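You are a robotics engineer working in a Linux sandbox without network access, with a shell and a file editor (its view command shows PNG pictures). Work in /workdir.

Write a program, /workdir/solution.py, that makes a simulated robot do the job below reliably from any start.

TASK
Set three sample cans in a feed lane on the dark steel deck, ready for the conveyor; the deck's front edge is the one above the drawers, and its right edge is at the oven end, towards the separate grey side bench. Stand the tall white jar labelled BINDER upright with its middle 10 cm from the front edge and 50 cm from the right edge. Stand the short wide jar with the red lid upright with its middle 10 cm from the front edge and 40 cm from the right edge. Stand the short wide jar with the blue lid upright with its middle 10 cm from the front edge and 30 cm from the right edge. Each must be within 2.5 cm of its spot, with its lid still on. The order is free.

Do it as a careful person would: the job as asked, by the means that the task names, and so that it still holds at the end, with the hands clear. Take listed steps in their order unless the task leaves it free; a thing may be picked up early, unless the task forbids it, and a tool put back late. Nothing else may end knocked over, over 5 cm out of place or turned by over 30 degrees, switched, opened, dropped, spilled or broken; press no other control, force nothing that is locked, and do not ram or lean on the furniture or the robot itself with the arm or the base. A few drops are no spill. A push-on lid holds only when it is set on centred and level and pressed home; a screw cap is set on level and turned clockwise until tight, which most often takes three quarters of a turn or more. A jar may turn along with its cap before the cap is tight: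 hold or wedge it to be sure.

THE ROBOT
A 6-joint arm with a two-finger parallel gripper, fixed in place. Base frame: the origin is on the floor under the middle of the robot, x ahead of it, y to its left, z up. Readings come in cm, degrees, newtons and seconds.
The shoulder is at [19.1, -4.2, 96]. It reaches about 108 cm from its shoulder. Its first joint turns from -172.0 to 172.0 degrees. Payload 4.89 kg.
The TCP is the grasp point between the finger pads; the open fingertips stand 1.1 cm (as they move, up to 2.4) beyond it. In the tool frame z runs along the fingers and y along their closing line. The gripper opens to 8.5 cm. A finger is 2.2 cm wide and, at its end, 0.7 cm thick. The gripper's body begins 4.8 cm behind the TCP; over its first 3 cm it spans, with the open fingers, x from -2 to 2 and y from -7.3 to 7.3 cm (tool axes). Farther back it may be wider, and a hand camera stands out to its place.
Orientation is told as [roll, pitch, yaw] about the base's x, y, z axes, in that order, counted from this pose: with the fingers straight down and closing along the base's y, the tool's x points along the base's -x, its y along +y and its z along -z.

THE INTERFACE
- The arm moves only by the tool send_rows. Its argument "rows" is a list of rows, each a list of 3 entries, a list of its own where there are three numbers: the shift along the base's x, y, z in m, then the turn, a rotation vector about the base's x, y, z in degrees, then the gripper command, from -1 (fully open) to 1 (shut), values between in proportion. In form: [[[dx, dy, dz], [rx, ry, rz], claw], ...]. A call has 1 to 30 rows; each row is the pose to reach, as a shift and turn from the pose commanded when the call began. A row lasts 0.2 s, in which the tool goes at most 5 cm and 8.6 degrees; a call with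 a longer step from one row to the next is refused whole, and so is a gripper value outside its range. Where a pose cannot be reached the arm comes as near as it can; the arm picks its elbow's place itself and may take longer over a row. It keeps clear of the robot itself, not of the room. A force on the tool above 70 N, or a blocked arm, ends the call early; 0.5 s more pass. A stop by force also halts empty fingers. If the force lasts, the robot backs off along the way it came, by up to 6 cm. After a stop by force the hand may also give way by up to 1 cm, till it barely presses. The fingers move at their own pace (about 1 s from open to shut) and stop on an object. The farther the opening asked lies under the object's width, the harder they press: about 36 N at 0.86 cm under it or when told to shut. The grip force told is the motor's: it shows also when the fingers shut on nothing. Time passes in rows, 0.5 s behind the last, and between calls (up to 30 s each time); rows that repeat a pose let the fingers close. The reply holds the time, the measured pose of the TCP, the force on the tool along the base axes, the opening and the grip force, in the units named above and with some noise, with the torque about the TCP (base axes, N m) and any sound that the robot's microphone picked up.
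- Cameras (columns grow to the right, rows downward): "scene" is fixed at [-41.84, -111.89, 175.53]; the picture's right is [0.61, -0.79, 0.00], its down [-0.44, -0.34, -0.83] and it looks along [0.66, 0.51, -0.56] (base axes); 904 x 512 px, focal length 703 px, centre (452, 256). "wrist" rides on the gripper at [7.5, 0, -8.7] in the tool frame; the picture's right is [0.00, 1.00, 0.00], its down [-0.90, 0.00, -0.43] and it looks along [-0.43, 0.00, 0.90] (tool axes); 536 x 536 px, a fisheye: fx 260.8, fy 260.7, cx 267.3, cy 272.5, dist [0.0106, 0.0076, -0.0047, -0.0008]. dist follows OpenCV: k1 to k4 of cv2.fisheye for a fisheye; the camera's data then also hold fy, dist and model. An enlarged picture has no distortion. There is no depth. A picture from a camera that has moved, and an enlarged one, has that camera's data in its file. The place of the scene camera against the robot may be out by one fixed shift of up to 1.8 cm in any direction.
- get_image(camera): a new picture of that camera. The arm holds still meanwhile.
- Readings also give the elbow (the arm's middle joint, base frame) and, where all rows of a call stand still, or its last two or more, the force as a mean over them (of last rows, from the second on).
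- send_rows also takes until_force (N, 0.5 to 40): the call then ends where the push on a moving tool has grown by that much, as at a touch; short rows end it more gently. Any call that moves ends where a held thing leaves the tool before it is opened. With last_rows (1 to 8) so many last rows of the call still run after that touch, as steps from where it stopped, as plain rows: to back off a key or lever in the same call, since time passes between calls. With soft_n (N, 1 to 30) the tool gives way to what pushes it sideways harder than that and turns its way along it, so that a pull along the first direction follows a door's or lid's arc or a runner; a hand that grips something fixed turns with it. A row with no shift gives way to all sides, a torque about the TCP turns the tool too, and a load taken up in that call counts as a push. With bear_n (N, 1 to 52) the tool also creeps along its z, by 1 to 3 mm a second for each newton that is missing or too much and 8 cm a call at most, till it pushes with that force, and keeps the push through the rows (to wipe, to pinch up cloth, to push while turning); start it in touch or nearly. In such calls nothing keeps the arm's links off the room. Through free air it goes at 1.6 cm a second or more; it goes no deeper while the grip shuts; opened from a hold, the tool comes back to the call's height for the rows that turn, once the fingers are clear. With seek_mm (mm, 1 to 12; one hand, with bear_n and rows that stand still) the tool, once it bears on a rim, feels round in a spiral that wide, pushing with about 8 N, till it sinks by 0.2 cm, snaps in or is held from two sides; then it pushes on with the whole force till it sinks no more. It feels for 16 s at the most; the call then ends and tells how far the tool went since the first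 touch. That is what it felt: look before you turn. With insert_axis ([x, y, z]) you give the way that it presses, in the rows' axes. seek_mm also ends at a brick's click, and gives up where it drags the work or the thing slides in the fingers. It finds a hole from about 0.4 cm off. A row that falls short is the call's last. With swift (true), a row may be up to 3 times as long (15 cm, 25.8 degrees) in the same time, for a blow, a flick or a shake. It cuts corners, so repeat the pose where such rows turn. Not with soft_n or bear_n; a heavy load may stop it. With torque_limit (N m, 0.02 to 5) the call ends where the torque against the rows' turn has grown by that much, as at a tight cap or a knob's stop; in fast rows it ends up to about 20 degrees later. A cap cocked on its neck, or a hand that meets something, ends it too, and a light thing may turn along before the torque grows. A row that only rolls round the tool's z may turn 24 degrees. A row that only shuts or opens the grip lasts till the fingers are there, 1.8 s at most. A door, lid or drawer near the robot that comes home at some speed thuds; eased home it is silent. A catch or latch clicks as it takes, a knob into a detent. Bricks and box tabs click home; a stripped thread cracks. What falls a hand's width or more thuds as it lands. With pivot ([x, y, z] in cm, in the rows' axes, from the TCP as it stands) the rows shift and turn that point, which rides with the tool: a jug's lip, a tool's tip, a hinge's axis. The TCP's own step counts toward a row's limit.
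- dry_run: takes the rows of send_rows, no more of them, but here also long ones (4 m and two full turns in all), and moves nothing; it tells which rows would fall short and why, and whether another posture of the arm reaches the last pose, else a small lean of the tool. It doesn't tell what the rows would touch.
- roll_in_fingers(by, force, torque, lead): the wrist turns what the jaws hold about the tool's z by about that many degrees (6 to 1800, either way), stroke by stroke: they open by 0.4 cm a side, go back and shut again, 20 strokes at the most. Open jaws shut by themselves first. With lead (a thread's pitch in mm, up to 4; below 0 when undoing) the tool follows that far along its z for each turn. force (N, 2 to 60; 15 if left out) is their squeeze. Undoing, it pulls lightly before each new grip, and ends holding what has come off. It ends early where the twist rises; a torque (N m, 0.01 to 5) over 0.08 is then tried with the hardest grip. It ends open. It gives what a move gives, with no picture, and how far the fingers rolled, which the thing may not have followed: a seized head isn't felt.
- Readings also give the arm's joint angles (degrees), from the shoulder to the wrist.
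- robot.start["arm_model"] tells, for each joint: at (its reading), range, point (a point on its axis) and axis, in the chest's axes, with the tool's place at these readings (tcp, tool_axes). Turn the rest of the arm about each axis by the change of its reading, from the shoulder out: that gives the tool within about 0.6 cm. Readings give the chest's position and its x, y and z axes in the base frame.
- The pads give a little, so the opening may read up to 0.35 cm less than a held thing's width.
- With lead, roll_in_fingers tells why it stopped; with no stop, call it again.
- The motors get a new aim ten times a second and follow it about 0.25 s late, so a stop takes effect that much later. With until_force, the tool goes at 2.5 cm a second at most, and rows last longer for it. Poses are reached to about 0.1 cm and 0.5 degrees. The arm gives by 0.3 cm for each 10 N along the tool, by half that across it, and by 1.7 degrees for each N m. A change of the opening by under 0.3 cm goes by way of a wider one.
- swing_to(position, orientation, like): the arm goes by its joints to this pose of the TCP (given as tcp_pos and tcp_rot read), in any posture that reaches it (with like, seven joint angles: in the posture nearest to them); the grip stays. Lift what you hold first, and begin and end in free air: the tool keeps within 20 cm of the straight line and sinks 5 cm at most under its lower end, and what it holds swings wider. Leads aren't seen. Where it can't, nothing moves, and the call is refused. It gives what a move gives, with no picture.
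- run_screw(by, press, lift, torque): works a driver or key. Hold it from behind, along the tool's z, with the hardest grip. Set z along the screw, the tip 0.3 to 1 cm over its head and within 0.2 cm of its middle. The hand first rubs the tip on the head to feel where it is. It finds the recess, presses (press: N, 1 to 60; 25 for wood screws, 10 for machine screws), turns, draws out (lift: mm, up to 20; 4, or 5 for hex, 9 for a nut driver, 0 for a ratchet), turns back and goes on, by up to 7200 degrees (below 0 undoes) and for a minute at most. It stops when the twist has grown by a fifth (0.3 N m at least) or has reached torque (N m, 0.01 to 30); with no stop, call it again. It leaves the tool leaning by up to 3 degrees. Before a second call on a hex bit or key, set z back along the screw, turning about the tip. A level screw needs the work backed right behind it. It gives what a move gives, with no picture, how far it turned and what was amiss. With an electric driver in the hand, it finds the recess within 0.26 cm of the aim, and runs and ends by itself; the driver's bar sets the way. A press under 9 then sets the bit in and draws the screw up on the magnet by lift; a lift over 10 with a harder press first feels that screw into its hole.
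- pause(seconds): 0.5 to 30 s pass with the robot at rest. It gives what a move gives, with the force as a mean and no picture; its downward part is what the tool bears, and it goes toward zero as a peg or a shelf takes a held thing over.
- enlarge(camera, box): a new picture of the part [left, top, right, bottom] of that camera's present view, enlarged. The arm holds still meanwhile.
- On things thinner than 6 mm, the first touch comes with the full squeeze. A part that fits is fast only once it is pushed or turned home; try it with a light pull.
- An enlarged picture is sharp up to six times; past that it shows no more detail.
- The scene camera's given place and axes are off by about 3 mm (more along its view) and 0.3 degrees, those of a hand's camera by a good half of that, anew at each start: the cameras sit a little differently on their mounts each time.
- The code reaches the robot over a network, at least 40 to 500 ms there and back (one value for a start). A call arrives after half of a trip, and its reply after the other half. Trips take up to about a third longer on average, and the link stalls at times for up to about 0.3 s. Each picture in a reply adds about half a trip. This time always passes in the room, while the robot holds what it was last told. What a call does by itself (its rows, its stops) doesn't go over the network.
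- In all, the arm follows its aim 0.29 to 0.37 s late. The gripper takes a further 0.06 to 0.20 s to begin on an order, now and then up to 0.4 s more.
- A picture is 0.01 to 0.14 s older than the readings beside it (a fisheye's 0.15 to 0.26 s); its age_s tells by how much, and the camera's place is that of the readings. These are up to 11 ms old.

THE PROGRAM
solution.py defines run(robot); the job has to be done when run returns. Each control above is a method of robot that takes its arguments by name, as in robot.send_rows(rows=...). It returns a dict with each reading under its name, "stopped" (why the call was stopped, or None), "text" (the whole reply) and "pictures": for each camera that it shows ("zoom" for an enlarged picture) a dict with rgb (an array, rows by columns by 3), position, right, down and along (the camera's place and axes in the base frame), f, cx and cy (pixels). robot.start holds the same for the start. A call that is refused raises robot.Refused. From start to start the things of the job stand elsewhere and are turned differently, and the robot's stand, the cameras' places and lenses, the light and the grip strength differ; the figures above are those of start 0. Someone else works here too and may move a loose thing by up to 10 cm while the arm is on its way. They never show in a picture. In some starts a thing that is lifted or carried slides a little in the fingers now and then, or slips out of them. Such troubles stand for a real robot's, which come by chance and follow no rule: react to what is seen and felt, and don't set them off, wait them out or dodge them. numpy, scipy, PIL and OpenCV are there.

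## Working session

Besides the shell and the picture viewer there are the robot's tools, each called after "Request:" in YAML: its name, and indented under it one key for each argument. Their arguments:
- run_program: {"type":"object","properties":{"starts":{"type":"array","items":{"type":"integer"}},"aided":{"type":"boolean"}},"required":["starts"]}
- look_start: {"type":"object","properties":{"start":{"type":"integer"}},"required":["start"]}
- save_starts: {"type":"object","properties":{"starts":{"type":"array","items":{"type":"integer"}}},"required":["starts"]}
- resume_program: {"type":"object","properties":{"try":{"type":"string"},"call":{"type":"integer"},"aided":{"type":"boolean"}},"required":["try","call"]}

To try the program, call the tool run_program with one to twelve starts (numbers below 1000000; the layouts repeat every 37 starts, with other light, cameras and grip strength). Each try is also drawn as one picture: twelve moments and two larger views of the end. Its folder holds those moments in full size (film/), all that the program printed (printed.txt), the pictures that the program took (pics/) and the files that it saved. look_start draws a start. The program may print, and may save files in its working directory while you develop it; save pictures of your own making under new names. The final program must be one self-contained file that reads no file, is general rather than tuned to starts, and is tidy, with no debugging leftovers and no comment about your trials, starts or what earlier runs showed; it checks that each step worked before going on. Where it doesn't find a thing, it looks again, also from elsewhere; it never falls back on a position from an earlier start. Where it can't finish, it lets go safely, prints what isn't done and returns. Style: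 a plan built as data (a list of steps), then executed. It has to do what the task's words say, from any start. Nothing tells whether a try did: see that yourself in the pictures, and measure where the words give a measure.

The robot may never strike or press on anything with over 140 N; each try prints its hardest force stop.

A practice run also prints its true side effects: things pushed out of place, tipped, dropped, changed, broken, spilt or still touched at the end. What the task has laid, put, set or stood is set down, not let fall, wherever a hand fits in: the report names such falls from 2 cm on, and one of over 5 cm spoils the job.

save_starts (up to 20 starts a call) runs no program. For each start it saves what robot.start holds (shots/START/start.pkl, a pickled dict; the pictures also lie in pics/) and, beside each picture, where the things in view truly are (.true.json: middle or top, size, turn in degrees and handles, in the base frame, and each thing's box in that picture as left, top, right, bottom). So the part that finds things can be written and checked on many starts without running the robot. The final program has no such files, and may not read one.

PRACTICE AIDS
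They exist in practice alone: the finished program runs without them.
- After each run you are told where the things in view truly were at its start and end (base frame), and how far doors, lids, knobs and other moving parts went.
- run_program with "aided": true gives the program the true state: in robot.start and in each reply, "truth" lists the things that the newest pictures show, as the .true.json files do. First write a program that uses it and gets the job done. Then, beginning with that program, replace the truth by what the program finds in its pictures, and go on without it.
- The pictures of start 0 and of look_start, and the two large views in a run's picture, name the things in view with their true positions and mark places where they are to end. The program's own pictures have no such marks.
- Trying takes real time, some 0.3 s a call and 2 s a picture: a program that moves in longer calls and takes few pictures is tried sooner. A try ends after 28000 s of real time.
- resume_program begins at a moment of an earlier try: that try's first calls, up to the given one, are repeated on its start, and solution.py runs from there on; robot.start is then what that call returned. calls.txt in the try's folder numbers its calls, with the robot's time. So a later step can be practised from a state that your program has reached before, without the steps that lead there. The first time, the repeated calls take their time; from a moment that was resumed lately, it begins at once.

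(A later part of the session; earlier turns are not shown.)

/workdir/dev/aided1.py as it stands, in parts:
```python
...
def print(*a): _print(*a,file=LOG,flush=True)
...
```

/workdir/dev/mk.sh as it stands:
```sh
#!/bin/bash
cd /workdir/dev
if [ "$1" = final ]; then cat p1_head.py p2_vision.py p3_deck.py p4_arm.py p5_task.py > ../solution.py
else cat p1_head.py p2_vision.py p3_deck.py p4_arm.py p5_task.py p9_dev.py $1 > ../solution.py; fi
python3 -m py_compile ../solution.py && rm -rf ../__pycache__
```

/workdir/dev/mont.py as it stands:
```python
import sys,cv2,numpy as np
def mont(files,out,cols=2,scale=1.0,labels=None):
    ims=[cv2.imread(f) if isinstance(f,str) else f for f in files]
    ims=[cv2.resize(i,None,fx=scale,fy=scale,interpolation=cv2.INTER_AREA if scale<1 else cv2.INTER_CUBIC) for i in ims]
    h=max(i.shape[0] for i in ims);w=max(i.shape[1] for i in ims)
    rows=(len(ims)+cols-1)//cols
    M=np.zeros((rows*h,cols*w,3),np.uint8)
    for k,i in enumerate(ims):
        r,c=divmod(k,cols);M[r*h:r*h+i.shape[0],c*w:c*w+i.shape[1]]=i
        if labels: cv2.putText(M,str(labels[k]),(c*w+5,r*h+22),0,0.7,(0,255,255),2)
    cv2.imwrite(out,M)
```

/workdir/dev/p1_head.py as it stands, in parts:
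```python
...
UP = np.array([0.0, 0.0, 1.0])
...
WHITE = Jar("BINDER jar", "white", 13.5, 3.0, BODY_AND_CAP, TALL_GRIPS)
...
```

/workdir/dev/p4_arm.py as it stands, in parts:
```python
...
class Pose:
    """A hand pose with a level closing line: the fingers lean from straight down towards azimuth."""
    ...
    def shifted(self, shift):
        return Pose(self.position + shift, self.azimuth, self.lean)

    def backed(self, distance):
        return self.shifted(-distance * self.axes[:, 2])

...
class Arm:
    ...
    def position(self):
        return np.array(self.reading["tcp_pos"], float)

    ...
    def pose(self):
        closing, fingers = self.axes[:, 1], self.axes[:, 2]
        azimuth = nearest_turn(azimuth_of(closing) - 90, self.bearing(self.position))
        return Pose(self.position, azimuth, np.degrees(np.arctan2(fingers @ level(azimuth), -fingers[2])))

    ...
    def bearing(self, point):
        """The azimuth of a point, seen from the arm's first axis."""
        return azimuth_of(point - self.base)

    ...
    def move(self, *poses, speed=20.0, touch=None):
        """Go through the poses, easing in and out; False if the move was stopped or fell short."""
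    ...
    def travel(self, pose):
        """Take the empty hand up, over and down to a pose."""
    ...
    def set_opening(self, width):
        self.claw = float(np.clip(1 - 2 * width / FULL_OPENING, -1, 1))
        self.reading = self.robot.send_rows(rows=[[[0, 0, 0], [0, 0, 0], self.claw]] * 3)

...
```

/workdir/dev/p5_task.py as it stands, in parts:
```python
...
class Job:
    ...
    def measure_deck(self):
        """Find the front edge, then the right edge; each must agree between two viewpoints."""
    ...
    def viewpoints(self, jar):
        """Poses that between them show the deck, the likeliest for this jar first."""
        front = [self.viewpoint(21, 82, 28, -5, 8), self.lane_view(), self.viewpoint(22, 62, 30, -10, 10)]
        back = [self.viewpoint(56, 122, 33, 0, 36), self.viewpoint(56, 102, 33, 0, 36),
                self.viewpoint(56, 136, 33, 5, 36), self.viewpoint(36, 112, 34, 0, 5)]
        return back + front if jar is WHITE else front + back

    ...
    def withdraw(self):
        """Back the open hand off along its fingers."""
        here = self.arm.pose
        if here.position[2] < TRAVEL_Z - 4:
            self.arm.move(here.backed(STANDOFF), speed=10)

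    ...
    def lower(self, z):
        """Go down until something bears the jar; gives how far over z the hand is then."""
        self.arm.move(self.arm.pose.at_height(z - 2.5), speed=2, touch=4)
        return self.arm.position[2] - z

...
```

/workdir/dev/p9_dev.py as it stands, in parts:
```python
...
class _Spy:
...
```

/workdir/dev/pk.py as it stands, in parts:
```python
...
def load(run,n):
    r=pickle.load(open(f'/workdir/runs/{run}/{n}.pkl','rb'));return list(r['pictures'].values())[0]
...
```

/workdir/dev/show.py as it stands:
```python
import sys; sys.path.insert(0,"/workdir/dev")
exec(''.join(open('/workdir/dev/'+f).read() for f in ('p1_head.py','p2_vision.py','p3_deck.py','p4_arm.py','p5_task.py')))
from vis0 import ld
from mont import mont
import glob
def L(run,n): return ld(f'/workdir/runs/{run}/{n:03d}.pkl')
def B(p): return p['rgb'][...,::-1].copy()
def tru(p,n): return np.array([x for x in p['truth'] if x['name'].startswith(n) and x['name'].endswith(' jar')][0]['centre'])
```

```bash
cd /workdir; sed -n '44,100p' runs/026_start510013/calls.txt | tr '\n' ';'; echo; ls runs/026_start510013/pics | grep png | tr '\n' ' '; echo; sed -n '44,100p' runs/026_start510021/calls.txt | tr '\n' ';';  ls runs/026_start510021/pics | grep png | tr '\n' ' '; python3 - <<'E'
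import glob,json,sys,os
sys.path.insert(0,'dev')
from mont import mont
for s in ('510013','510021'):
    fs=sorted(glob.glob(f'runs/026_start{s}/pics/*_wrist.png'))
    fs=[f for f in fs if int(os.path.basename(f)[:3])>=60]
    for f in fs: print(s,os.path.basename(f),json.load(open(f[:-4]+'.json'))['position'])
    mont(fs,f'/tmp/m{s}.png',cols=5,scale=0.6,labels=[os.path.basename(f)[:3] for f in fs])
E
```

```text
44 95.5 s get_image;45 101.4 s send_rows;46 101.6 s get_image;47 105.6 s send_rows;48 105.8 s get_image;49 110.5 s send_rows;50 112.0 s send_rows;51 112.2 s get_image;52 115.3 s send_rows;53 115.5 s get_image;54 119.5 s send_rows;55 121.6 s send_rows;56 124.8 s send_rows;57 127.4 s send_rows;58 129.9 s send_rows;59 132.1 s send_rows;60 132.3 s get_image;61 136.7 s send_rows;62 138.2 s send_rows;63 138.4 s get_image;64 141.4 s send_rows;65 141.6 s get_image;66 145.7 s send_rows;67 147.8 s send_rows;68 150.4 s send_rows;69 155.0 s send_rows;70 159.7 s send_rows;71 162.3 s send_rows;72 166.4 s send_rows;73 169.2 s send_rows;74 171.3 s send_rows;75 173.7 s send_rows;76 175.1 s send_rows;77 177.8 s send_rows;78 178.0 s get_image;79 185.1 s send_rows;80 185.2 s get_image;81 191.7 s send_rows;82 191.9 s get_image;83 198.4 s send_rows;84 198.6 s get_image;85 203.6 s send_rows;86 205.0 s send_rows;87 205.2 s get_image;88 208.5 s send_rows;89 208.7 s get_image;90 212.9 s send_rows;91 214.9 s send_rows;92 217.6 s send_rows;93 220.4 s send_rows;94 225.7 s send_rows;95 227.6 s send_rows;96 230.0 s send_rows;97 233.5 s send_rows;98 233.6 s get_image;99 236.8 s send_rows;100 237.0 s get_image;
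000_scene.png 000_wrist.png 002_wrist.png 005_wrist.png 006_zoom.png 008_wrist.png 009_zoom.png 012_wrist.png 014_wrist.png 018_wrist.png 020_wrist.png 033_wrist.png 035_wrist.png 038_wrist.png 042_wrist.png 044_wrist.png 057_wrist.png 060_wrist.png 062_wrist.png 066_wrist.png 068_wrist.png 077_wrist.png 081_wrist.png 083_wrist.png 100_wrist.png 102_wrist.png 105_wrist.png 107_wrist.png 111_wrist.png 113_wrist.png 124_wrist.png 126_wrist.png 
44 91.2 s get_image;45 97.1 s send_rows;46 97.2 s get_image;47 101.1 s send_rows;48 101.2 s get_image;49 105.6 s send_rows;50 106.9 s send_rows;51 107.0 s get_image;52 110.1 s send_rows;53 110.2 s get_image;54 114.2 s send_rows;55 116.1 s send_rows;56 118.7 s send_rows;57 119.7 s send_rows;58 122.2 s send_rows;59 124.6 s send_rows;60 126.5 s send_rows;61 126.6 s get_image;62 130.7 s send_rows;63 132.1 s send_rows;64 132.2 s get_image;65 135.0 s send_rows;66 135.1 s get_image;67 139.0 s send_rows;68 141.0 s send_rows;69 143.5 s send_rows;70 148.7 s send_rows;71 153.8 s send_rows;72 159.0 s send_rows;73 160.8 s send_rows;74 163.1 s send_rows;75 166.5 s send_rows;76 166.6 s get_image;77 169.4 s send_rows;78 169.5 s get_image;000_scene.png 000_wrist.png 002_wrist.png 005_wrist.png 006_zoom.png 008_wrist.png 009_zoom.png 012_wrist.png 014_wrist.png 018_wrist.png 020_wrist.png 033_wrist.png 035_wrist.png 038_wrist.png 041_wrist.png 044_wrist.png 057_wrist.png 060_wrist.png 062_wrist.png 066_wrist.png 068_wrist.png 078_wrist.png 082_wrist.png 084_wrist.png 097_wrist.png 100_wrist.png 510013 060_wrist.png [65.84, 3.57, 115.72]
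510013 062_wrist.png [86.25, 3.15, 113.59]
510013 066_wrist.png [77.11, 3.22, 98.51]
510013 068_wrist.png [79.78, 3.21, 95.84]
510013 077_wrist.png [86.23, 3.45, 113.19]
510013 081_wrist.png [77.06, 3.23, 98.59]
510013 083_wrist.png [79.6, 3.68, 96.01]
510013 100_wrist.png [16.39, -61.8, 112.24]
510013 102_wrist.png [18.24, -58.52, 111.83]
510013 105_wrist.png [15.81, -65.67, 112.16]
510013 107_wrist.png [34.89, -43.01, 114.6]
510013 111_wrist.png [26.99, -30.33, 98.84]
510013 113_wrist.png [28.38, -32.78, 95.79]
510013 124_wrist.png [16.31, -61.91, 112.02]
510013 126_wrist.png [16.29, -61.78, 112.1]
510021 060_wrist.png [66.25, 11.82, 115.86]
510021 062_wrist.png [78.78, 27.3, 111.72]
510021 066_wrist.png [75.09, 25.6, 98.53]
510021 068_wrist.png [77.51, 26.5, 95.76]
510021 078_wrist.png [78.39, 27.02, 111.73]
510021 082_wrist.png [74.7, 26.47, 98.62]
510021 084_wrist.png [77.2, 27.1, 95.83]
510021 097_wrist.png [16.17, -52.36, 112.09]
510021 100_wrist.png [16.25, -52.48, 111.97]
```

View /tmp/m510013.png

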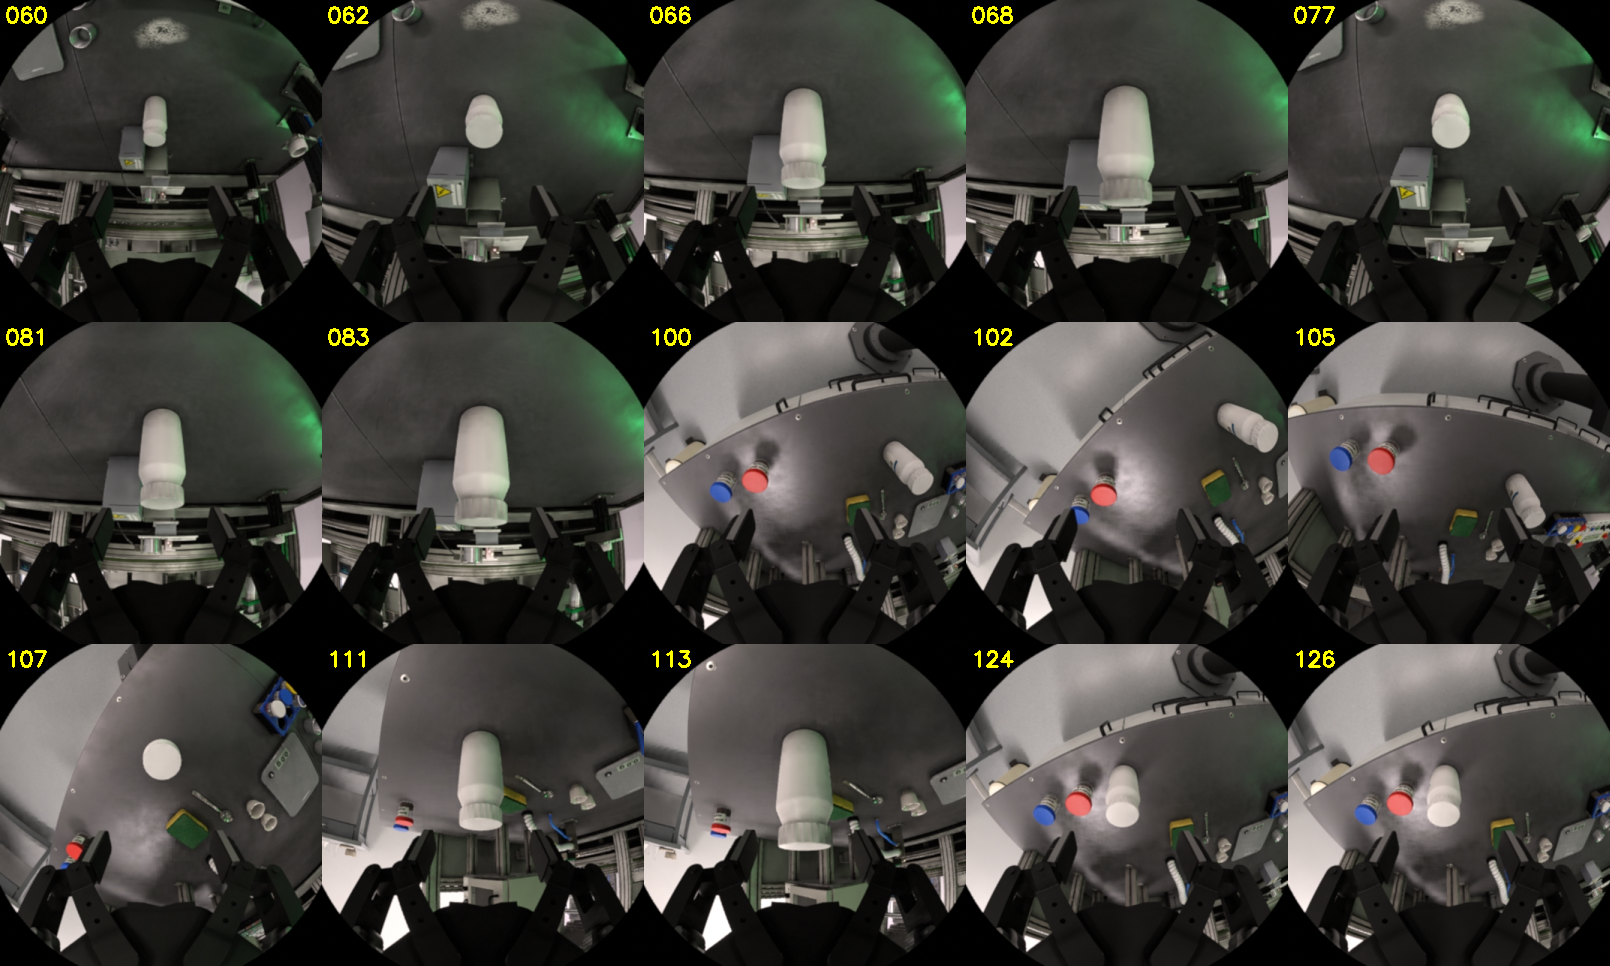

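View /workdir/runs/026_start510013/film.png

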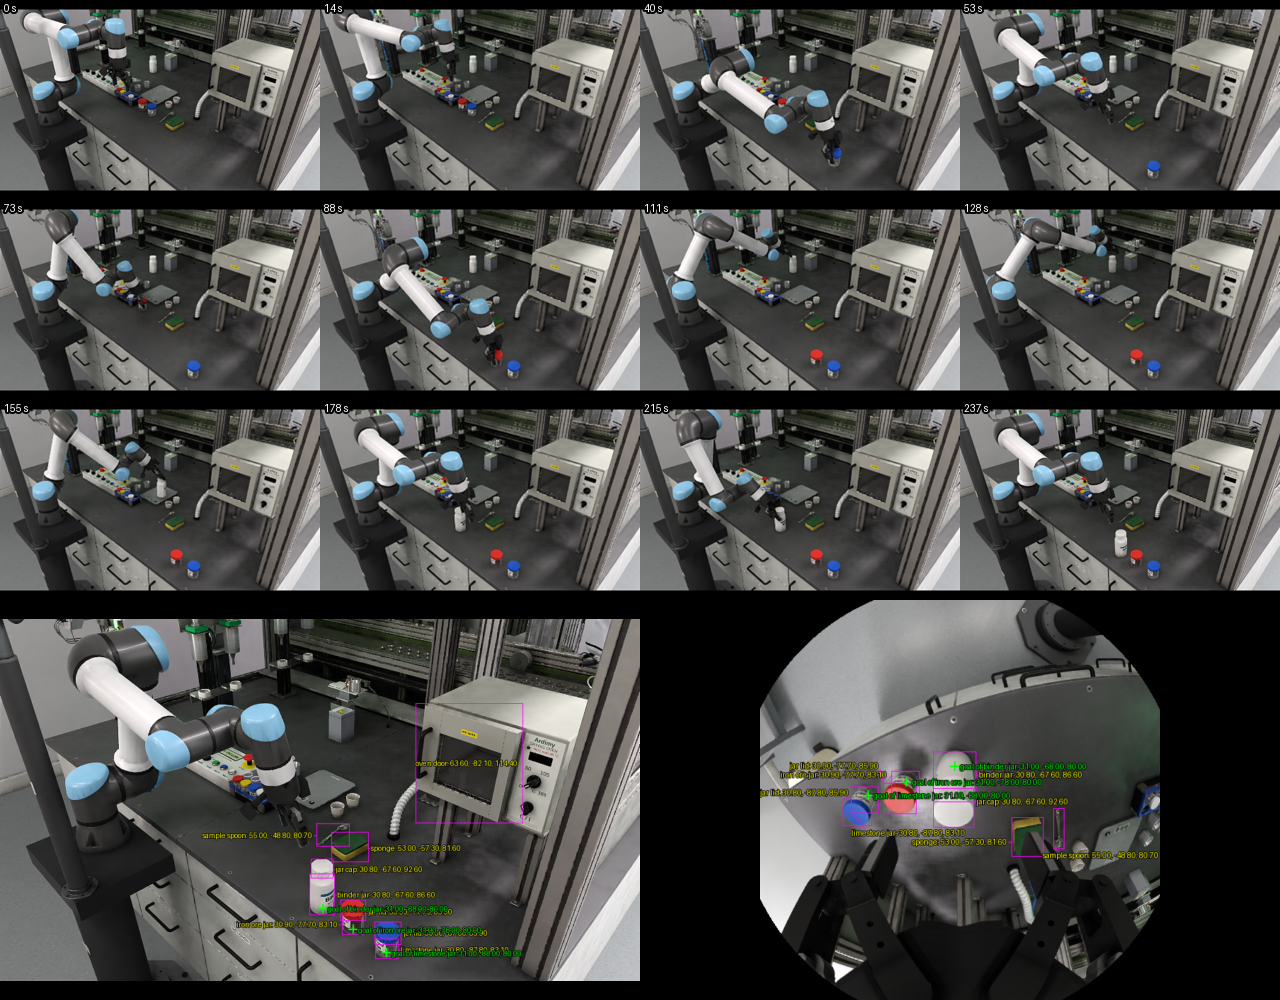

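```bash
cd /workdir; cat dev/t_cyc.py; cat dev/ana.py; python3 - <<'E'
import pickle,glob,numpy as np
s=pickle.load(open(sorted(glob.glob('shots/*/start.pkl'))[0],'rb'))
m=s['arm_model']
for k in m: print(k,m[k])
E
```

```text
def run(robot):
    r0=robot; robot=_Spy(robot)
    J=Job(robot); a=J.arm
    def T(name):
        r=r0.get_image(camera="wrist")
        t=[t for t in r["truth"] if t["name"]==name][0]
        return np.array(t["centre"]),t["tilt"]
    J.measure_deck()
    J.stand_on_spot(BLUE); J.stand_on_spot(WHITE)
    for jar,name,g,lean in ((WHITE,"binder jar",TALL_GRIPS[0],42),(RED,"iron ore jar",SHORT_GRIPS[0],20)):
        if jar is RED: a.travel(J.viewpoint(21,82,28,-5,8))
        out=[]
        for i in range(8):
            c,tilt=T(name)
            if tilt>10: out.append("TILT %s"%tilt); break
            p=Pose(c*[1,1,0]+(80+g.height)*UP,a.bearing(c),lean)
            a.travel(p.backed(10)); a.set_opening(g.opening); a.move(p,speed=6); a.set_opening(0)
            w=[a.opening]; ok=a.move(p.shifted(3*UP),speed=6); w.append(a.opening)
            d=[T(name)[0][2]-a.position[2]]
            q=J.deck.point(12,(110,75)[i%2] if jar is RED else (110,50)[i%2],g.height); q=Pose(q,a.bearing(q),lean)
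            ok=ok and a.move(p.shifted(10*UP),q.shifted(10*UP),speed=15); w.append(a.opening)
            c2,t2=T(name); d.append(c2[2]-a.position[2])
            d=np.array(d)-(c[2]-p.position[2])
            out.append("%.1f,%.1f"%tuple(d)+("" if abs(t2)<2 else " t%d"%t2)+("" if ok else " LOST %s %s"%(w,a.reading["stopped"])))
            if ok: a.move(q.shifted(-1.5*UP),speed=2.5,touch=4)
            a.set_opening(g.width+2.2); J.withdraw()
        print(jar.colour," | ".join(out))
import sys,re,glob,ast,numpy as np
for d in sys.argv[1:]:
    L=open(d+'/log.txt').read().split('\n')
    pos={};out=[];scores={};hold=[];touch=[]
    for l in L:
        m=re.match(r'(\d+) get_image .*?\} (\[.*\])',l)
        if m:
            for n,c,t in ast.literal_eval(m[2]):
                if n in pos and 0.25<np.linalg.norm(np.subtract(c,pos[n]))<25: out.append(f'{n}@{m[1]} {np.round(np.subtract(c,pos[n]),1)} tilt{t}')
                pos[n]=c
        m=re.match(r'\s+sight (\w+) -> (None|.*score=(?:np.float64\()?([\d.]+))',l)
        if m: scores.setdefault(m[1][0],[]).append(float(m[3]) if m[3] else 0)
        m=re.match(r'\s+choose_hold (\w+) -> .*height=([\d.]+).*azimuth=(?:np.float64\()?([-\d.]+).*lean=(\d+)',l)
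        if m: hold.append(f'{m[1][0]}{m[2]}/{float(m[3]):.0f}/{m[4]}'); h=float(m[2])
        m=re.match(r'(\d+) send_rows \d+ t [\d.]+ (\[.*?\]) .* w ([\d.]+) .*as much as',l)
        if m: touch.append('%.1f'%(ast.literal_eval(m[2])[2]-80-h)+'w'+m[3][:3])
    print(d.split('start')[-1],' '.join(hold),'| touch',' '.join(touch),'| min',' '.join(f'{k}{min([x for x in v if x] or [0]):.2f}'+'!'*v.count(0) for k,v in scores.items()),out or '')
at [-107.71, -0.38, 0.0, 98.88, 98.49, 90.0, -107.7]
range [[-170.0, 170.0], [-95.0, 112.0], [0.0, 0.0], [2.0, 164.0], [-66.0, 273.0], [-170.0, 170.0], [-175.0, 175.0]]
point [[6.0, 0.0, 0.0], [19.15, -4.2, 0.0], [19.15, -4.2, 0.0], [6.75, 0.06, 42.5], [-5.04, -36.88, 36.71], [7.06, -40.74, 36.71], [4.02, -50.26, 26.71]]
axis [[0.0, 0.0, 1.0], [0.9526, -0.3041, 0.0], [0.0, 0.0, 0.0], [0.9526, -0.3041, 0.0], [-0.9526, 0.3041, 0.0], [0.3041, 0.9526, 0.0], [0.0, 0.0, -1.0]]
slides [False, False, False, False, False, False, False]
tcp [4.02, -50.26, 12.51]
tool_axes [[-1.0, 0.0, 0.0], [0.0, 1.0, 0.0], [0.0, 0.0, -1.0]]
```

```bash
cd /workdir; grep -n "grips\[0\]\|grip.height\|self.held\|TALL_GRIPS\|CARRY_HEIGHT" dev/p*.py; cat dev/t_hold.py | head -40
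```

```text
dev/p1_head.py:48:TALL_GRIPS = (Grip(9.8, 6.0, 7.8, (42, 50, 58)), Grip(13.0, 5.1, 5.9, (42, 50, 58), cost=4))
dev/p1_head.py:51:WHITE = Jar("BINDER jar", "white", 13.5, 3.0, BODY_AND_CAP, TALL_GRIPS)
dev/p5_old.py:58:CARRY_HEIGHT = 8.0       # of a jar's foot, over the loose things on the deck
dev/p5_old.py:78:        self.held = None         # the grip on the jar in the hand
dev/p5_old.py:199:                for pose, cost in poses if self.fits(pose) and self.fits(pose.shifted(CARRY_HEIGHT * UP))]
dev/p5_old.py:203:            (Pose(foot + grip.height * UP, self.arm.bearing(foot) + turn, lean),
dev/p5_old.py:209:        grip = jar.grips[0]
dev/p5_old.py:210:        position = seen.middle + (grip.height - jar.height / 2) * seen.axis
dev/p5_old.py:255:        return self.held is not None and 3.5 < self.arm.opening < 6.6
dev/p5_old.py:283:                self.held = hold.grip
dev/p5_old.py:291:        top = max(hold.pose.position[2], target.position[2]) + CARRY_HEIGHT
dev/p5_old.py:292:        lifted = hold.pose.shifted(CARRY_HEIGHT * UP)
dev/p5_old.py:309:        self.arm.set_opening(self.held.width + 2.2)
dev/p5_old.py:310:        self.held = None
dev/p5_old.py:317:            spare = self.viewpoint(*SPARE_PLACE, target.position[2] - DECK_Z + CARRY_HEIGHT, 0, target.lean)
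dev/p5_old.py:329:        if self.held is not None:
dev/p5_task.py:60:CARRY_HEIGHT = 8.0       # of a jar's foot, over the loose things on the deck
dev/p5_task.py:80:        self.held = None         # the grip on the jar in the hand
dev/p5_task.py:212:                for pose, cost in poses if self.fits(pose) and self.fits(pose.shifted(CARRY_HEIGHT * UP))]
dev/p5_task.py:216:            (Pose(foot + grip.height * UP, self.arm.bearing(foot) + turn, lean),
dev/p5_task.py:222:        grip = jar.grips[0]
dev/p5_task.py:223:        position = seen.middle + (grip.height - jar.height / 2) * seen.axis
dev/p5_task.py:268:        return self.held is not None and 3.5 < self.arm.opening < 6.6
dev/p5_task.py:292:                self.held = hold.grip
dev/p5_task.py:312:        lifted = self.arm.pose.shifted(CARRY_HEIGHT * UP)
dev/p5_task.py:313:        top = max(lifted.position[2], target.position[2] + CARRY_HEIGHT)
dev/p5_task.py:331:        self.arm.set_opening(self.held.width + 2.2)
dev/p5_task.py:332:        self.held = None
dev/p5_task.py:339:            spare = self.viewpoint(*SPARE_PLACE, target.position[2] - DECK_Z + CARRY_HEIGHT, 0, target.lean)
dev/p5_task.py:352:        if self.held is not None:
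exec(open('/workdir/dev/show.py').read())
import pickle,types,time
np.set_printoptions(precision=2,suppress=True)
class R: pass
rob=R(); rob.start=pickle.load(open('/workdir/shots/0/start.pkl','rb'))
ims=[]
for a in sys.argv[1:]:
    run,c=a.split(':'); jar={'w':WHITE,'b':BLUE,'r':RED}[c[0]]
    lines=open(f'/workdir/runs/{run}/log.txt').read().split('\n')
    k=[i for i,l in enumerate(lines) if 'choose_' in l and jar.colour in l][int(c[1:] or 0)]
    n=int(lines[k-2].split()[0])
    p=L(run,n); J=Job(rob); st=[x for x in p["truth"] if x["name"].startswith("front deck")]; c=(st[0].get("top") or st[0]["centre"]) if st else [34,-30]; J.deck=Deck(np.array([c[0]-13,c[1]-83,80.]),level(0.))
    t=tru(p,{'white':'bind','blue':'lime','red':'iron'}[jar.colour])
    seen=J.sight(jar,p,grid(t[:2],5)); room=Surroundings(p,jar,seen)
    t0=time.time(); h=J.choose_hold(jar,seen,room,[])
    print(run,n,jar.colour,h.grip.height,'turn',round(h.pose.azimuth-J.arm.bearing(seen.middle)),'az',round(h.pose.azimuth),h.pose.lean,room.ways_out(180,3)[0],round(time.time()-t0,2))
    size=161; cells=grid(room.centre,16,0.2).reshape(size,size,2)
    im=np.nan_to_num(sample(p['rgb'].astype(np.float32),p,np.dstack([cells,np.full((size,size),80.)])))[...,::-1].copy()
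    im[room.distance<0]=im[room.distance<0]*0.6+np.array([0,0,100])
    im=cv2.resize(im.astype(np.uint8),None,fx=2.5,fy=2.5)
    for q in swept_points(h.pose,h.grip.opening):
        if q[2]<80+jar.height+0.5: cv2.circle(im,tuple(((q[:2]-room.centre+16)/0.2*2.5).astype(int).tolist()),1,(0,255,0),-1)
    cv2.circle(im,(201,201),int(jar.radius*12.5),(255,255,0),1)
    ims.append(im)
mont(ims,'/workdir/dev/m0.png',cols=4)
```

```bash
cd /workdir; for r in 025_start510003 013_start200005; do echo $r; grep -n "send_rows" runs/$r/log.txt | tail -11 | cut -c1-170; done; python3 dev/ana.py runs/013_* runs/021_* runs/025_* 2>/dev/null | cut -c1-150; python3 - <<'E'
import glob,re
for f in sorted(glob.glob('/workdir/runs/01[0136]_*/log.txt')+glob.glob('/workdir/runs/02[15]_*/log.txt')):
    g=[(float(m[1]),float(m[2])) for m in re.finditer(r' w ([\d.]+) ([\d.]+)',open(f).read()) if float(m[2])>5]
    print(f.split('/')[-2].replace('_start',':'),round(sorted(x[1] for x in g)[len(g)//2]) if g else None,end='; ')
E
```

```text
025_start510003
73:52 send_rows 9 t 113.9 [91.45, 3.75, 94.34] [0.1, -41.9, 2.4] F [-0.6, -0.9, 0.3] w 7.84 0.1  
76:54 send_rows 13 t 118.1 [95.6, 3.75, 89.73] [0.1, -41.9, 2.4] F [0.5, 0.0, -0.6] w 7.84 0.1  
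77:55 send_rows 3 t 120.1 [95.59, 3.75, 89.74] [0.1, -42.0, 2.3] F [-0.7, 0.3, -0.5] w 5.88 24.0  
79:56 send_rows 9 t 122.8 [95.55, 3.67, 97.72] [0.1, -42.0, 2.3] F [0.3, 0.2, -0.3] w 5.88 24.7  
80:57 send_rows 17 t 127.0 [62.9, -23.88, 97.82] [0.2, -42.2, -24.9] F [0.2, -0.2, -1.1] w 5.79 21.5  
81:58 send_rows 17 t 131.2 [30.88, -57.02, 97.83] [-0.5, -41.7, -66.4] F [0.6, 0.4, -0.3] w 5.68 20.1  
83:59 send_rows 27 t 136.3 [30.79, -57.11, 89.98] [0.1, -41.9, -66.9] F [-0.2, 0.7, 0.7] w 5.68 20.2 stopped in row 22: the force on the tool changed by as much as was as
84:60 send_rows 3 t 138.1 [30.89, -57.1, 90.0] [0.1, -41.9, -66.9] F [0.0, 0.1, -0.1] w 8.27 0.1  
85:61 send_rows 8 t 140.5 [28.26, -50.75, 97.41] [0.1, -41.9, -66.9] F [0.4, -0.1, -0.1] w 8.27 0.1  
86:62 send_rows 13 t 143.9 [24.51, -54.4, 104.9] [0.2, -12.1, -16.0] F [0.6, 0.0, -0.3] w 8.27 0.1  
89:64 send_rows 3 t 146.4 [24.98, -54.29, 105.08] [-0.3, -12.0, -16.0] F [-0.3, 0.1, -0.1] w 8.27 0.0  
013_start200005
75:52 send_rows 8 t 116.4 [86.19, 1.66, 94.45] [0.7, -42.1, 11.5] F [0.5, -0.1, 0.5] w 7.78 0.1  
78:54 send_rows 13 t 123.0 [90.33, 2.78, 89.82] [-0.3, -41.9, 12.1] F [-0.2, -0.1, -0.6] w 7.78 0.1  
79:55 send_rows 3 t 125.0 [90.31, 2.78, 89.85] [-0.3, -42.0, 12.2] F [0.2, -0.5, 2.2] w 5.77 39.6  
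81:56 send_rows 5 t 127.5 [90.51, 2.58, 92.79] [-0.3, -41.9, 11.7] F [-0.3, 0.1, -0.4] w 5.04 37.2  
82:57 send_rows 18 t 132.1 [50.55, -23.66, 99.54] [0.0, -42.2, -28.0] F [-1.2, 0.0, -1.0] w 5.04 37.5  
83:58 send_rows 18 t 136.5 [31.11, -62.93, 93.36] [0.1, -41.9, -68.3] F [-0.7, 0.5, -0.7] w 5.04 37.2  
85:59 send_rows 17 t 138.5 [30.95, -62.77, 92.46] [0.1, -42.0, -68.3] F [-0.3, -0.6, 0.6] w 5.04 37.3 stopped in row 6: the force on the tool changed by as much as was as
86:60 send_rows 3 t 140.6 [30.95, -62.77, 92.47] [0.1, -42.0, -68.3] F [-0.1, -1.1, -1.3] w 8.18 0.0  
87:61 send_rows 8 t 143.1 [28.51, -56.66, 99.98] [0.1, -42.0, -68.3] F [0.9, -0.1, -1.6] w 8.18 0.0  
89:62 send_rows 12 t 146.4 [25.06, -59.88, 104.91] [0.2, -12.2, -17.5] F [-0.4, 0.5, 0.4] w 8.18 0.0  
92:64 send_rows 3 t 151.6 [25.01, -59.78, 105.17] [-0.3, -11.9, -17.5] F [0.2, -0.6, -0.1] w 8.18 0.0  
200001 b4.4/-39/20 r4.4/-31/20 w9.8/20/42 | touch 0.0w5.5 0.1w5.5 0.1w5.8 | min b0.88 r0.73 w0.71 
200002 b4.4/-38/20 r4.4/-30/20 w9.8/12/42 | touch -0.1w5.5 0.0w5.5 0.1w5.8 | min b0.86 r0.77 w0.68 
200003 b4.4/-38/20 r4.4/-31/20 w13.0/11/42 | touch 0.1w5.5 -0.0w5.5 0.1w5.0 | min b0.87 r0.64 w0.73 
200004 b4.4/-37/20 r4.4/-30/20 w9.8/13/42 | touch 0.1w5.5 0.1w5.5 -0.0w5.7 | min b0.87 r0.79 w0.65 
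200005 b4.4/-37/20 r4.4/-29/20 w9.8/12/42 | touch 0.2w5.4 0.1w5.5 2.7w5.0 | min b0.87 r0.71 w0.69 
200006 b4.4/-39/20 r4.4/-32/20 w9.8/17/42 | touch 0.0w5.5 0.1w5.5 0.1w5.7 | min b0.86 r0.76 w0.73 
200007 b4.4/-41/20 r4.4/-34/20 w9.8/36/42 | touch 0.1w5.5 0.0w5.5 0.2w5.6 | min b0.86 r0.76 w0.70 
200008 b4.4/-40/20 r4.4/-34/20 w9.8/11/42 | touch 0.0w5.4 -0.1w5.4 0.0w5.6 | min b0.85 r0.73 w0.77 
200009 b4.4/-46/20 r4.4/-40/20 w9.8/39/42 | touch 0.0w5.5 0.1w5.5 0.1w5.6 | min b0.89 r0.80 w0.60 
200010 b4.4/-38/20 r4.4/-31/20 w9.8/10/42 | touch -0.0w5.5 0.2w5.5 -0.0w5.7 | min b0.85 r0.65 w0.76 
200011 b4.4/-37/20 r4.4/-30/20 w9.8/17/42 | touch 0.1w5.5 0.2w5.5 0.1w5.9 | min b0.88 r0.78 w0.68 
200012 b4.4/-39/20 r4.4/-32/20 w9.8/21/42 | touch -0.0w5.5 0.1w5.5 0.6w5.6 | min b0.85 r0.69 w0.68 
200005 b4.4/-37/20 r4.4/-40/20 w9.8/12/42 | touch 0.1w5.4 0.0w5.5 -0.1w5.6 | min b0.87 r0.71 w0.70 
3000 b4.4/-44/20 r4.4/-38/20 w9.8/19/50 | touch 0.0w5.4 0.1w5.4 -0.0w5.9 | min b0.88 r0.72 w0.68 
3006 b4.4/-42/20 r4.4/-36/20 w9.8/15/58 | touch -0.0w5.5 0.1w5.4 -0.1w5.8 | min b0.85 r0.75 w0.72 
3012 b4.4/-31/20 r4.4/-23/20 w9.8/4/42 | touch 0.2w5.5 0.1w5.5 0.1w5.8 | min b0.87 r0.82 w0.75 
3021 b4.4/-46/20 r4.4/-40/20 w9.8/39/42 | touch -0.1w5.5 0.1w5.4 0.0w5.8 | min b0.87 r0.74 w0.69 
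3024 b4.4/-40/20 r4.4/-33/20 w9.8/56/58 | touch 0.0w5.4 -0.0w5.5 0.3w5.6 | min b0.84 r0.69 w0.72 
3027 b4.4/-45/20 r4.4/-39/20 w9.8/8/50 | touch 0.1w5.4 0.1w5.4 0.2w5.6 | min b0.86 r0.70 w0.69 
55 b4.4/-38/20 r4.4/-31/20 w13.0/11/42 | touch -0.0w5.5 0.1w5.5 -0.1w5.0 | min b0.85 r0.78 w0.73 
510003 b4.4/-33/20 r4.4/-24/20 w9.8/2/42 | touch 0.1w5.5 -0.1w5.4 0.2w5.6 | min b0.87 r0.74 w0.71 
010:40 26; 010:51 29; 010:52 31; 010:55 41; 010:61 28; 010:67 28; 010:68 28; 010:73 23; 011:1006 38; 011:1008 31; 011:1010 24; 011:1011 23; 011:1013 34; 011:1016 31; 011:1017 25; 011:1019 32; 011:1020 43; 011:1021 39; 011:1022 27; 011:1025 24; 013:200001 43; 013:200002 26; 013:200003 34; 013:200004 37; 013:200005 38; 013:200006 23; 013:200007 28; 013:200008 38; 013:200009 41; 013:200010 42; 013:200011 41; 013:200012 24; 016:200005 39; 016:200012 25; 016:55 41; 021:200005 38; 021:3000 23; 021:3006 31; 021:3012 28; 021:3021 42; 021:3024 40; 021:3027 42; 021:55 41; 025:510003 24; 
```

```bash
cd /workdir; cat > dev/t_grip.py <<'E'

def run(robot):
    r0=robot; robot=_Spy(robot)
    J=Job(robot); a=J.arm
    def T():
        r=r0.get_image(camera="wrist")
        t=[t for t in r["truth"] if t["name"]=="binder jar"][0]
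        return np.array(t["centre"]),t["tilt"]
    J.measure_deck()
    a.travel(J.viewpoints(WHITE)[0])
    out={}
    for i in range(5):
        for h,lean,s in ((9.8,42,0),(8.0,50,0.6),(10.6,42,0)):
            c,tilt=T()
            if tilt>10: print("TILT"); break
            p=Pose(c*[1,1,0]+(80+h)*UP,a.bearing(c),lean).backed(s)
            a.travel(p.backed(10)); a.set_opening(7.8); a.move(p.backed(5),speed=8); a.move(p,speed=2.5,touch=6); a.set_opening(0)
            w0=a.opening; fz=a.reading["wrist_force"][2]
            ok=a.move(a.pose.shifted(8*UP),speed=6); w1=a.opening
            if w1>3.5: d=J.lower(p.position[2])
            else: d=99
            out.setdefault(h,[]).append("F%.1f w%.2f>%.2f d%.1f"%(fz,w0,w1,d))
            a.set_opening(8.2); J.withdraw()
    for h in out: print(h," | ".join(out[h]))
E
dev/mk.sh t_grip.py
```

```text
(no output)
```

Request:
run_program:
  starts: [510013,510021,510003,200005]
  aided: true

```text
start 510013: the program ran to its end; ended at 354 s after 158 calls; force stops 0; side effects: none; picture: runs/027_start510013/film.png
truly, at the start (base frame, cm): binder jar middle [95.1, 3.7, 86.6], turned 95.0 degrees; front deck strip top [34.0, -35.0, 80.0], turned -90.0 degrees; iron ore jar middle [51.5, -31.3, 83.1], turned -90.0 degrees; limestone jar middle [51.5, -39.8, 83.1], turned -90.0 degrees; jar lid middle [51.5, -39.8, 85.9], turned -90.0 degrees; jar lid middle [51.5, -31.3, 85.9], turned -90.0 degrees; sponge middle [53.0, -57.3, 81.6]
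truly, at the end (base frame, cm): binder jar middle [93.8, 4.0, 86.6], turned 111.0 degrees; front deck strip top [34.0, -35.0, 80.0], turned -90.0 degrees; iron ore jar middle [51.5, -31.3, 83.1], turned -90.0 degrees; limestone jar middle [51.5, -39.8, 83.1], turned -90.0 degrees; jar cap middle [93.8, 4.0, 92.6], turned 111.0 degrees; steel sample cup middle [73.5, -11.8, 82.0], turned -90.0 degrees; emergency stop button middle [61.0, -2.0, 87.4], slid to 0.0 (shut 0.0, open 0.8); steel sample cup middle [65.0, -11.3, 82.0], turned -90.0 degrees; reject tub middle [118.3, 4.6, 85.6], turned -90.0 degrees; front mixer button middle [52.9, 2.4, 85.6], slid to -0.0 (shut 0.0, open 0.4); main switch middle [61.0, 26.0, 85.9], turned to 90.0 degrees (shut 0.0, open 90.0); dose button middle [52.9, 7.2, 85.6], slid to -0.0 (shut 0.0, open 0.4); steel sample cup middle [123.6, 2.8, 97.8], turned -90.0 degrees; rear mixer button middle [52.9, -2.4, 85.6], slid to -0.0 (shut 0.0, open 0.4); grams dial middle [52.9, 12.8, 86.0], turned to 0.0 degrees (shut 0.0, open 100.0); blank vial middle [54.3, -9.5, 83.5], turned -90.0 degrees
truly, parts that move: oven door turns from 0 (shut) to 110 (open) degrees: 0 at the start, 0 to 0 on the way, 0 at the end; oven temperature dial turns from 0 (shut) to 270 (open) degrees: 0 at the start, 0 to 0 on the way, 0 at the end; oven switch turns from 0 (shut) to 60 (open) degrees: 0 at the start, 0 to 0 on the way, 0 at the end; emergency stop button slides from 0 (shut) to 8 (open) mm: 0 at the start, 0 to 0 on the way, 0 at the end; dose button slides from 0 (shut) to 4 (open) mm: -0 at the start, -0 to -0 on the way, -0 at the end; rear mixer button slides from 0 (shut) to 4 (open) mm: -0 at the start, -0 to -0 on the way, -0 at the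 end; grams dial turns from 0 (shut) to 100 (open) degrees: 0 at the start, 0 to 0 on the way, 0 at the end; doser dial turns from 0 (shut) to 135 (open) degrees: 0 at the start, 0 to 0 on the way, 0 at the end
deck [  20.77 -117.85] yaw -0.12
STOP 33 [94.96, 3.46, 98.43] stopped in row 9: the held thing left the tool; the commanded pose is now the measured one
9.8 F-0.1 w5.91>5.91 d-0.1 | F0.1 w5.89>5.89 d-0.1 | F-0.3 w5.87>5.87 d-0.0 | F0.0 w5.85>5.85 d0.1 | F0.6 w5.68>5.68 d0.1
8.0 F1.2 w5.92>5.92 d0.0 | F2.4 w5.87>5.87 d-0.0 | F-0.4 w5.87>5.87 d0.0 | F-0.3 w5.73>5.07 d6.5 | F1.0 w5.66>5.66 d0.1
10.6 F0.3 w5.90>0.01 d99.0 | F-0.8 w5.86>5.86 d0.0 | F-0.1 w5.85>5.85 d0.1 | F0.0 w5.71>5.71 d-0.0 | F0.1 w5.67>5.67 d-0.0

start 510021: the program ran to its end; ended at 336 s after 158 calls; force stops 0; side effects: none; picture: runs/027_start510021/film.png
truly, at the start (base frame, cm): binder jar middle [91.9, 31.7, 86.6], turned 37.0 degrees; front deck strip top [34.0, -25.0, 80.0], turned -90.0 degrees; iron ore jar middle [51.5, -21.6, 83.1], turned -90.0 degrees; limestone jar middle [51.5, -30.1, 83.1], turned -90.0 degrees; vial cap middle [50.1, -12.4, 86.5], turned -90.0 degrees; jar lid middle [51.5, -21.6, 85.9], turned -90.0 degrees; vial cap middle [50.1, -8.2, 86.5], turned -90.0 degrees; vial cap middle [50.1, -4.0, 86.5], turned -90.0 degrees; jar lid middle [51.5, -30.1, 85.9], turned -90.0 degrees; rejected sample vial middle [50.1, -12.4, 83.5], turned -90.0 degrees; dosed sample vial middle [50.1, -8.2, 83.5], turned -90.0 degrees; vial cap middle [50.1, 0.2, 86.5], turned -90.0 degrees; sample vial middle [50.1, -4.0, 83.5], turned -90.0 degrees; small vial rack middle [52.2, -6.1, 82.1], turned -90.0 degrees; blank vial middle [54.3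, -4.0, 83.5], turned -90.0 degrees; sample vial middle [50.1, 0.2, 83.5], turned -90.0 degrees
truly, at the end (base frame, cm): binder jar middle [94.9, 32.6, 86.6], turned 19.0 degrees; front deck strip top [34.0, -25.0, 80.0], turned -90.0 degrees; iron ore jar middle [51.5, -21.6, 83.1], turned -90.0 degrees; limestone jar middle [51.5, -30.1, 83.1], turned -90.0 degrees; jar cap middle [94.9, 32.6, 92.6], turned 19.0 degrees; main switch middle [61.0, 36.0, 85.9], turned to 90.0 degrees (shut 0.0, open 90.0); emergency stop button middle [61.0, 8.0, 87.4], slid to 0.0 (shut 0.0, open 0.8); doser dial middle [52.9, 29.2, 86.0], turned to 0.0 degrees (shut 0.0, open 135.0); reject tub middle [118.3, 14.4, 85.6], turned -90.0 degrees; extraction switch middle [52.9, 36.0, 86.0], turned to 60.0 degrees (shut 0.0, open 60.0); grams dial middle [52.9, 22.8, 86.0], turned to 0.0 degrees (shut 0.0, open 100.0); steel sample cup middle [73.5, -2.1, 82.0], turned -90.0 degrees; steel sample cup middle [123.6, 12.7, 97.8], turned -90.0 degrees; reset switch middle [52.1, 42.8, 86.0], turned to 60.0 degrees (shut 0.0, open 60.0); steel sample cup middle [65.0, -1.6, 82.0], turned -90.0 degrees
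truly, parts that move: bench scale tare button slides from 0 (shut) to 2 (open) mm: -0 at the start, -0 to -0 on the way, -0 at the end; oven door turns from 0 (shut) to 110 (open) degrees: 0 at the start, 0 to 0 on the way, 0 at the end; oven temperature dial turns from 0 (shut) to 270 (open) degrees: 0 at the start, 0 to 0 on the way, 0 at the end; oven switch turns from 0 (shut) to 60 (open) degrees: 0 at the start, 0 to 0 on the way, 0 at the end; emergency stop button slides from 0 (shut) to 8 (open) mm: 0 at the start, 0 to 0 on the way, 0 at the end; grams dial turns from 0 (shut) to 100 (open) degrees: 0 at the start, 0 to 0 on the way, 0 at the end; main switch turns from 0 (shut) to 90 (open) degrees: 90 at the start, 90 to 90 on the way, 90 at the end; doser dial turns from 0 (shut) to 135 (open) degrees: 0 at the start, 0 to 0 on the way, 0 at the end
deck [  21.08 -108.01] yaw 0.01
STOP 15 [91.85, 31.71, 97.73] stopped in row 9: the held thing left the tool; the commanded pose is now the measured one
9.8 F0.3 w5.95>0.00 d99.0 | F0.4 w5.87>5.07 d3.8 | F0.2 w5.68>5.68 d-0.0 | F0.9 w5.66>5.66 d-0.0 | F-0.7 w5.69>5.69 d0.1
8.0 F-0.1 w5.91>5.89 d-0.1 | F-0.3 w5.64>5.70 d3.3 | F0.0 w5.70>5.70 d0.1 | F-0.3 w5.68>5.68 d-0.0 | F-0.5 w5.66>5.66 d0.1
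10.6 F0.3 w5.92>5.92 d0.0 | F0.0 w5.66>5.66 d0.1 | F-0.2 w5.67>5.67 d0.1 | F-0.6 w5.70>5.70 d-0.0 | F-0.6 w5.69>5.08 d3.0

start 510003: the program ran to its end; ended at 352 s after 159 calls; force stops 0; side effects: none; picture: runs/027_start510003/film.png
truly, at the start (base frame, cm): binder jar middle [95.9, 3.8, 86.6], turned 173.0 degrees; front deck strip top [34.0, -25.0, 80.0], turned -90.0 degrees; iron ore jar middle [51.5, -20.5, 83.1], turned -90.0 degrees; limestone jar middle [51.5, -29.0, 83.1], turned -90.0 degrees
truly, at the end (base frame, cm): binder jar middle [96.8, 4.2, 86.6], turned -178.0 degrees; front deck strip top [34.0, -25.0, 80.0], turned -90.0 degrees; iron ore jar middle [51.5, -20.5, 83.1], turned -90.0 degrees; jar cap middle [96.8, 4.2, 92.6], turned -178.0 degrees; steel sample cup middle [73.5, -1.0, 82.0], turned -90.0 degrees; steel sample cup middle [65.0, -0.5, 82.0], turned -90.0 degrees; emergency stop button middle [61.0, 8.0, 87.4], slid to 0.0 (shut 0.0, open 0.8); reject tub middle [118.3, 15.5, 85.6], turned -90.0 degrees; bench scale middle [70.5, -16.5, 80.9], turned -90.0 degrees; steel sample cup middle [123.6, 12.8, 97.8], turned -90.0 degrees; blank vial middle [54.3, 1.3, 83.5], turned -90.0 degrees; blank vial middle [54.3, -2.9, 83.5], turned -90.0 degrees; rear mixer button middle [52.9, 7.6, 85.6], slid to -0.0 (shut 0.0, open 0.4); front mixer button middle [52.9, 12.4, 85.6], slid to -0.0 (shut 0.0, open 0.4); dose button middle [52.9, 17.2, 85.6], slid to -0.0 (shut 0.0, open 0.4); vial cap middle [50.1, 1.3, 86.5], turned -90.0 degrees
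truly, parts that move: bench scale tare button slides from 0 (shut) to 2 (open) mm: -0 at the start, -0 to -0 on the way, -0 at the end; oven door turns from 0 (shut) to 110 (open) degrees: 0 at the start, 0 to 0 on the way, 0 at the end; oven temperature dial turns from 0 (shut) to 270 (open) degrees: 0 at the start, 0 to 0 on the way, 0 at the end; oven switch turns from 0 (shut) to 60 (open) degrees: 0 at the start, 0 to 0 on the way, 0 at the end; emergency stop button slides from 0 (shut) to 8 (open) mm: 0 at the start, 0 to 0 on the way, 0 at the end; dose button slides from 0 (shut) to 4 (open) mm: -0 at the start, -0 to -0 on the way, -0 at the end; front mixer button slides from 0 (shut) to 4 (open) mm: -0 at the start, -0 to -0 on the way, -0 at the end; grams dial turns from 0 (shut) to 100 (open) degrees: 0 at the start, 0 to 0 on the way, 0 at the end
deck [  20.89 -107.19] yaw 0.13
9.8 F0.4 w5.88>5.88 d0.1 | F-0.1 w5.91>5.91 d0.0 | F0.5 w5.89>5.89 d-0.0 | F-0.7 w5.89>5.89 d0.1 | F-0.2 w5.66>5.66 d-0.0
8.0 F0.1 w5.89>5.89 d0.2 | F0.2 w5.86>5.86 d0.0 | F0.3 w5.85>5.85 d0.0 | F-0.3 w5.84>5.07 d4.7 | F-0.3 w5.65>5.65 d-0.0
10.6 F0.3 w5.80>5.80 d0.1 | F-0.1 w5.85>5.85 d-0.1 | F0.4 w5.85>5.85 d0.1 | F-0.9 w5.76>5.67 d0.5 | F0.5 w5.67>5.67 d-0.1

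start 200005: the program ran to its end; ended at 371 s after 159 calls; force stops 0; side effects: none; picture: runs/027_start200005/film.png
truly, at the start (base frame, cm): binder jar middle [90.3, 2.7, 86.6], turned -173.0 degrees; iron ore jar middle [51.5, -25.7, 83.1], turned -90.0 degrees; limestone jar middle [51.5, -34.2, 83.1], turned -90.0 degrees
truly, at the end (base frame, cm): binder jar middle [96.2, 2.5, 86.6], turned 175.0 degrees; front deck strip top [34.0, -30.0, 80.0], turned -90.0 degrees; iron ore jar middle [51.5, -25.7, 83.1], turned -90.0 degrees; limestone jar middle [51.5, -34.2, 83.1], turned -90.0 degrees; jar cap middle [96.2, 2.5, 92.6], turned 175.0 degrees; steel sample cup middle [73.5, -6.2, 82.0], turned -90.0 degrees; emergency stop button middle [61.0, 3.0, 87.4], slid to 0.0 (shut 0.0, open 0.8); steel sample cup middle [65.0, -5.7, 82.0], turned -90.0 degrees; reject tub middle [118.3, 10.2, 85.6], turned -90.0 degrees; steel sample cup middle [123.6, 7.8, 97.8], turned -90.0 degrees; bench scale middle [70.5, -21.7, 80.9], turned -90.0 degrees; rear mixer button middle [52.9, 2.6, 85.6], slid to -0.0 (shut 0.0, open 0.4); blank vial middle [54.3, -3.9, 83.5], turned -90.0 degrees; front mixer button middle [52.9, 7.4, 85.6], slid to -0.0 (shut 0.0, open 0.4); blank vial middle [54.3, -8.1, 83.5], turned -90.0 degrees; dose button middle [52.9, 12.2, 85.6], slid to -0.0 (shut 0.0, open 0.4)
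truly, parts that move: bench scale tare button slides from 0 (shut) to 2 (open) mm: -0 at the start, -0 to -0 on the way, -0 at the end; oven door turns from 0 (shut) to 110 (open) degrees: 0 at the start, 0 to 0 on the way, 0 at the end; oven temperature dial turns from 0 (shut) to 270 (open) degrees: 0 at the start, 0 to 0 on the way, 0 at the end; oven switch turns from 0 (shut) to 60 (open) degrees: 0 at the start, 0 to 0 on the way, 0 at the end; doser dial turns from 0 (shut) to 135 (open) degrees: 0 at the start, 0 to 0 on the way, 0 at the end; extraction switch turns from 0 (shut) to 60 (open) degrees: 60 at the start, 60 to 60 on the way, 60 at the end; main switch turns from 0 (shut) to 90 (open) degrees: 90 at the start, 90 to 90 on the way, 90 at the end; emergency stop button slides from 0 (shut) to 8 (open) mm: 0 at the start, 0 to 0 on the way, 0 at the end
deck [  20.95 -112.83] yaw -0.10
9.8 F2.6 w5.82>5.82 d0.1 | F-0.4 w5.77>5.77 d-0.0 | F0.6 w5.76>5.76 d0.0 | F-0.1 w5.67>5.67 d0.1 | F-0.7 w5.67>5.05 d4.1
8.0 F0.2 w5.78>5.78 d0.1 | F1.3 w5.72>5.72 d-0.0 | F-0.5 w5.66>5.04 d4.8 | F0.2 w5.64>5.69 d1.9 | F0.0 w5.81>5.81 d-0.1
10.6 F0.5 w5.79>5.79 d-0.1 | F-0.1 w5.76>5.76 d0.1 | F0.1 w5.67>5.67 d0.2 | F-0.4 w5.65>5.65 d0.1 | F-0.6 w5.84>5.84 d-0.0
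```

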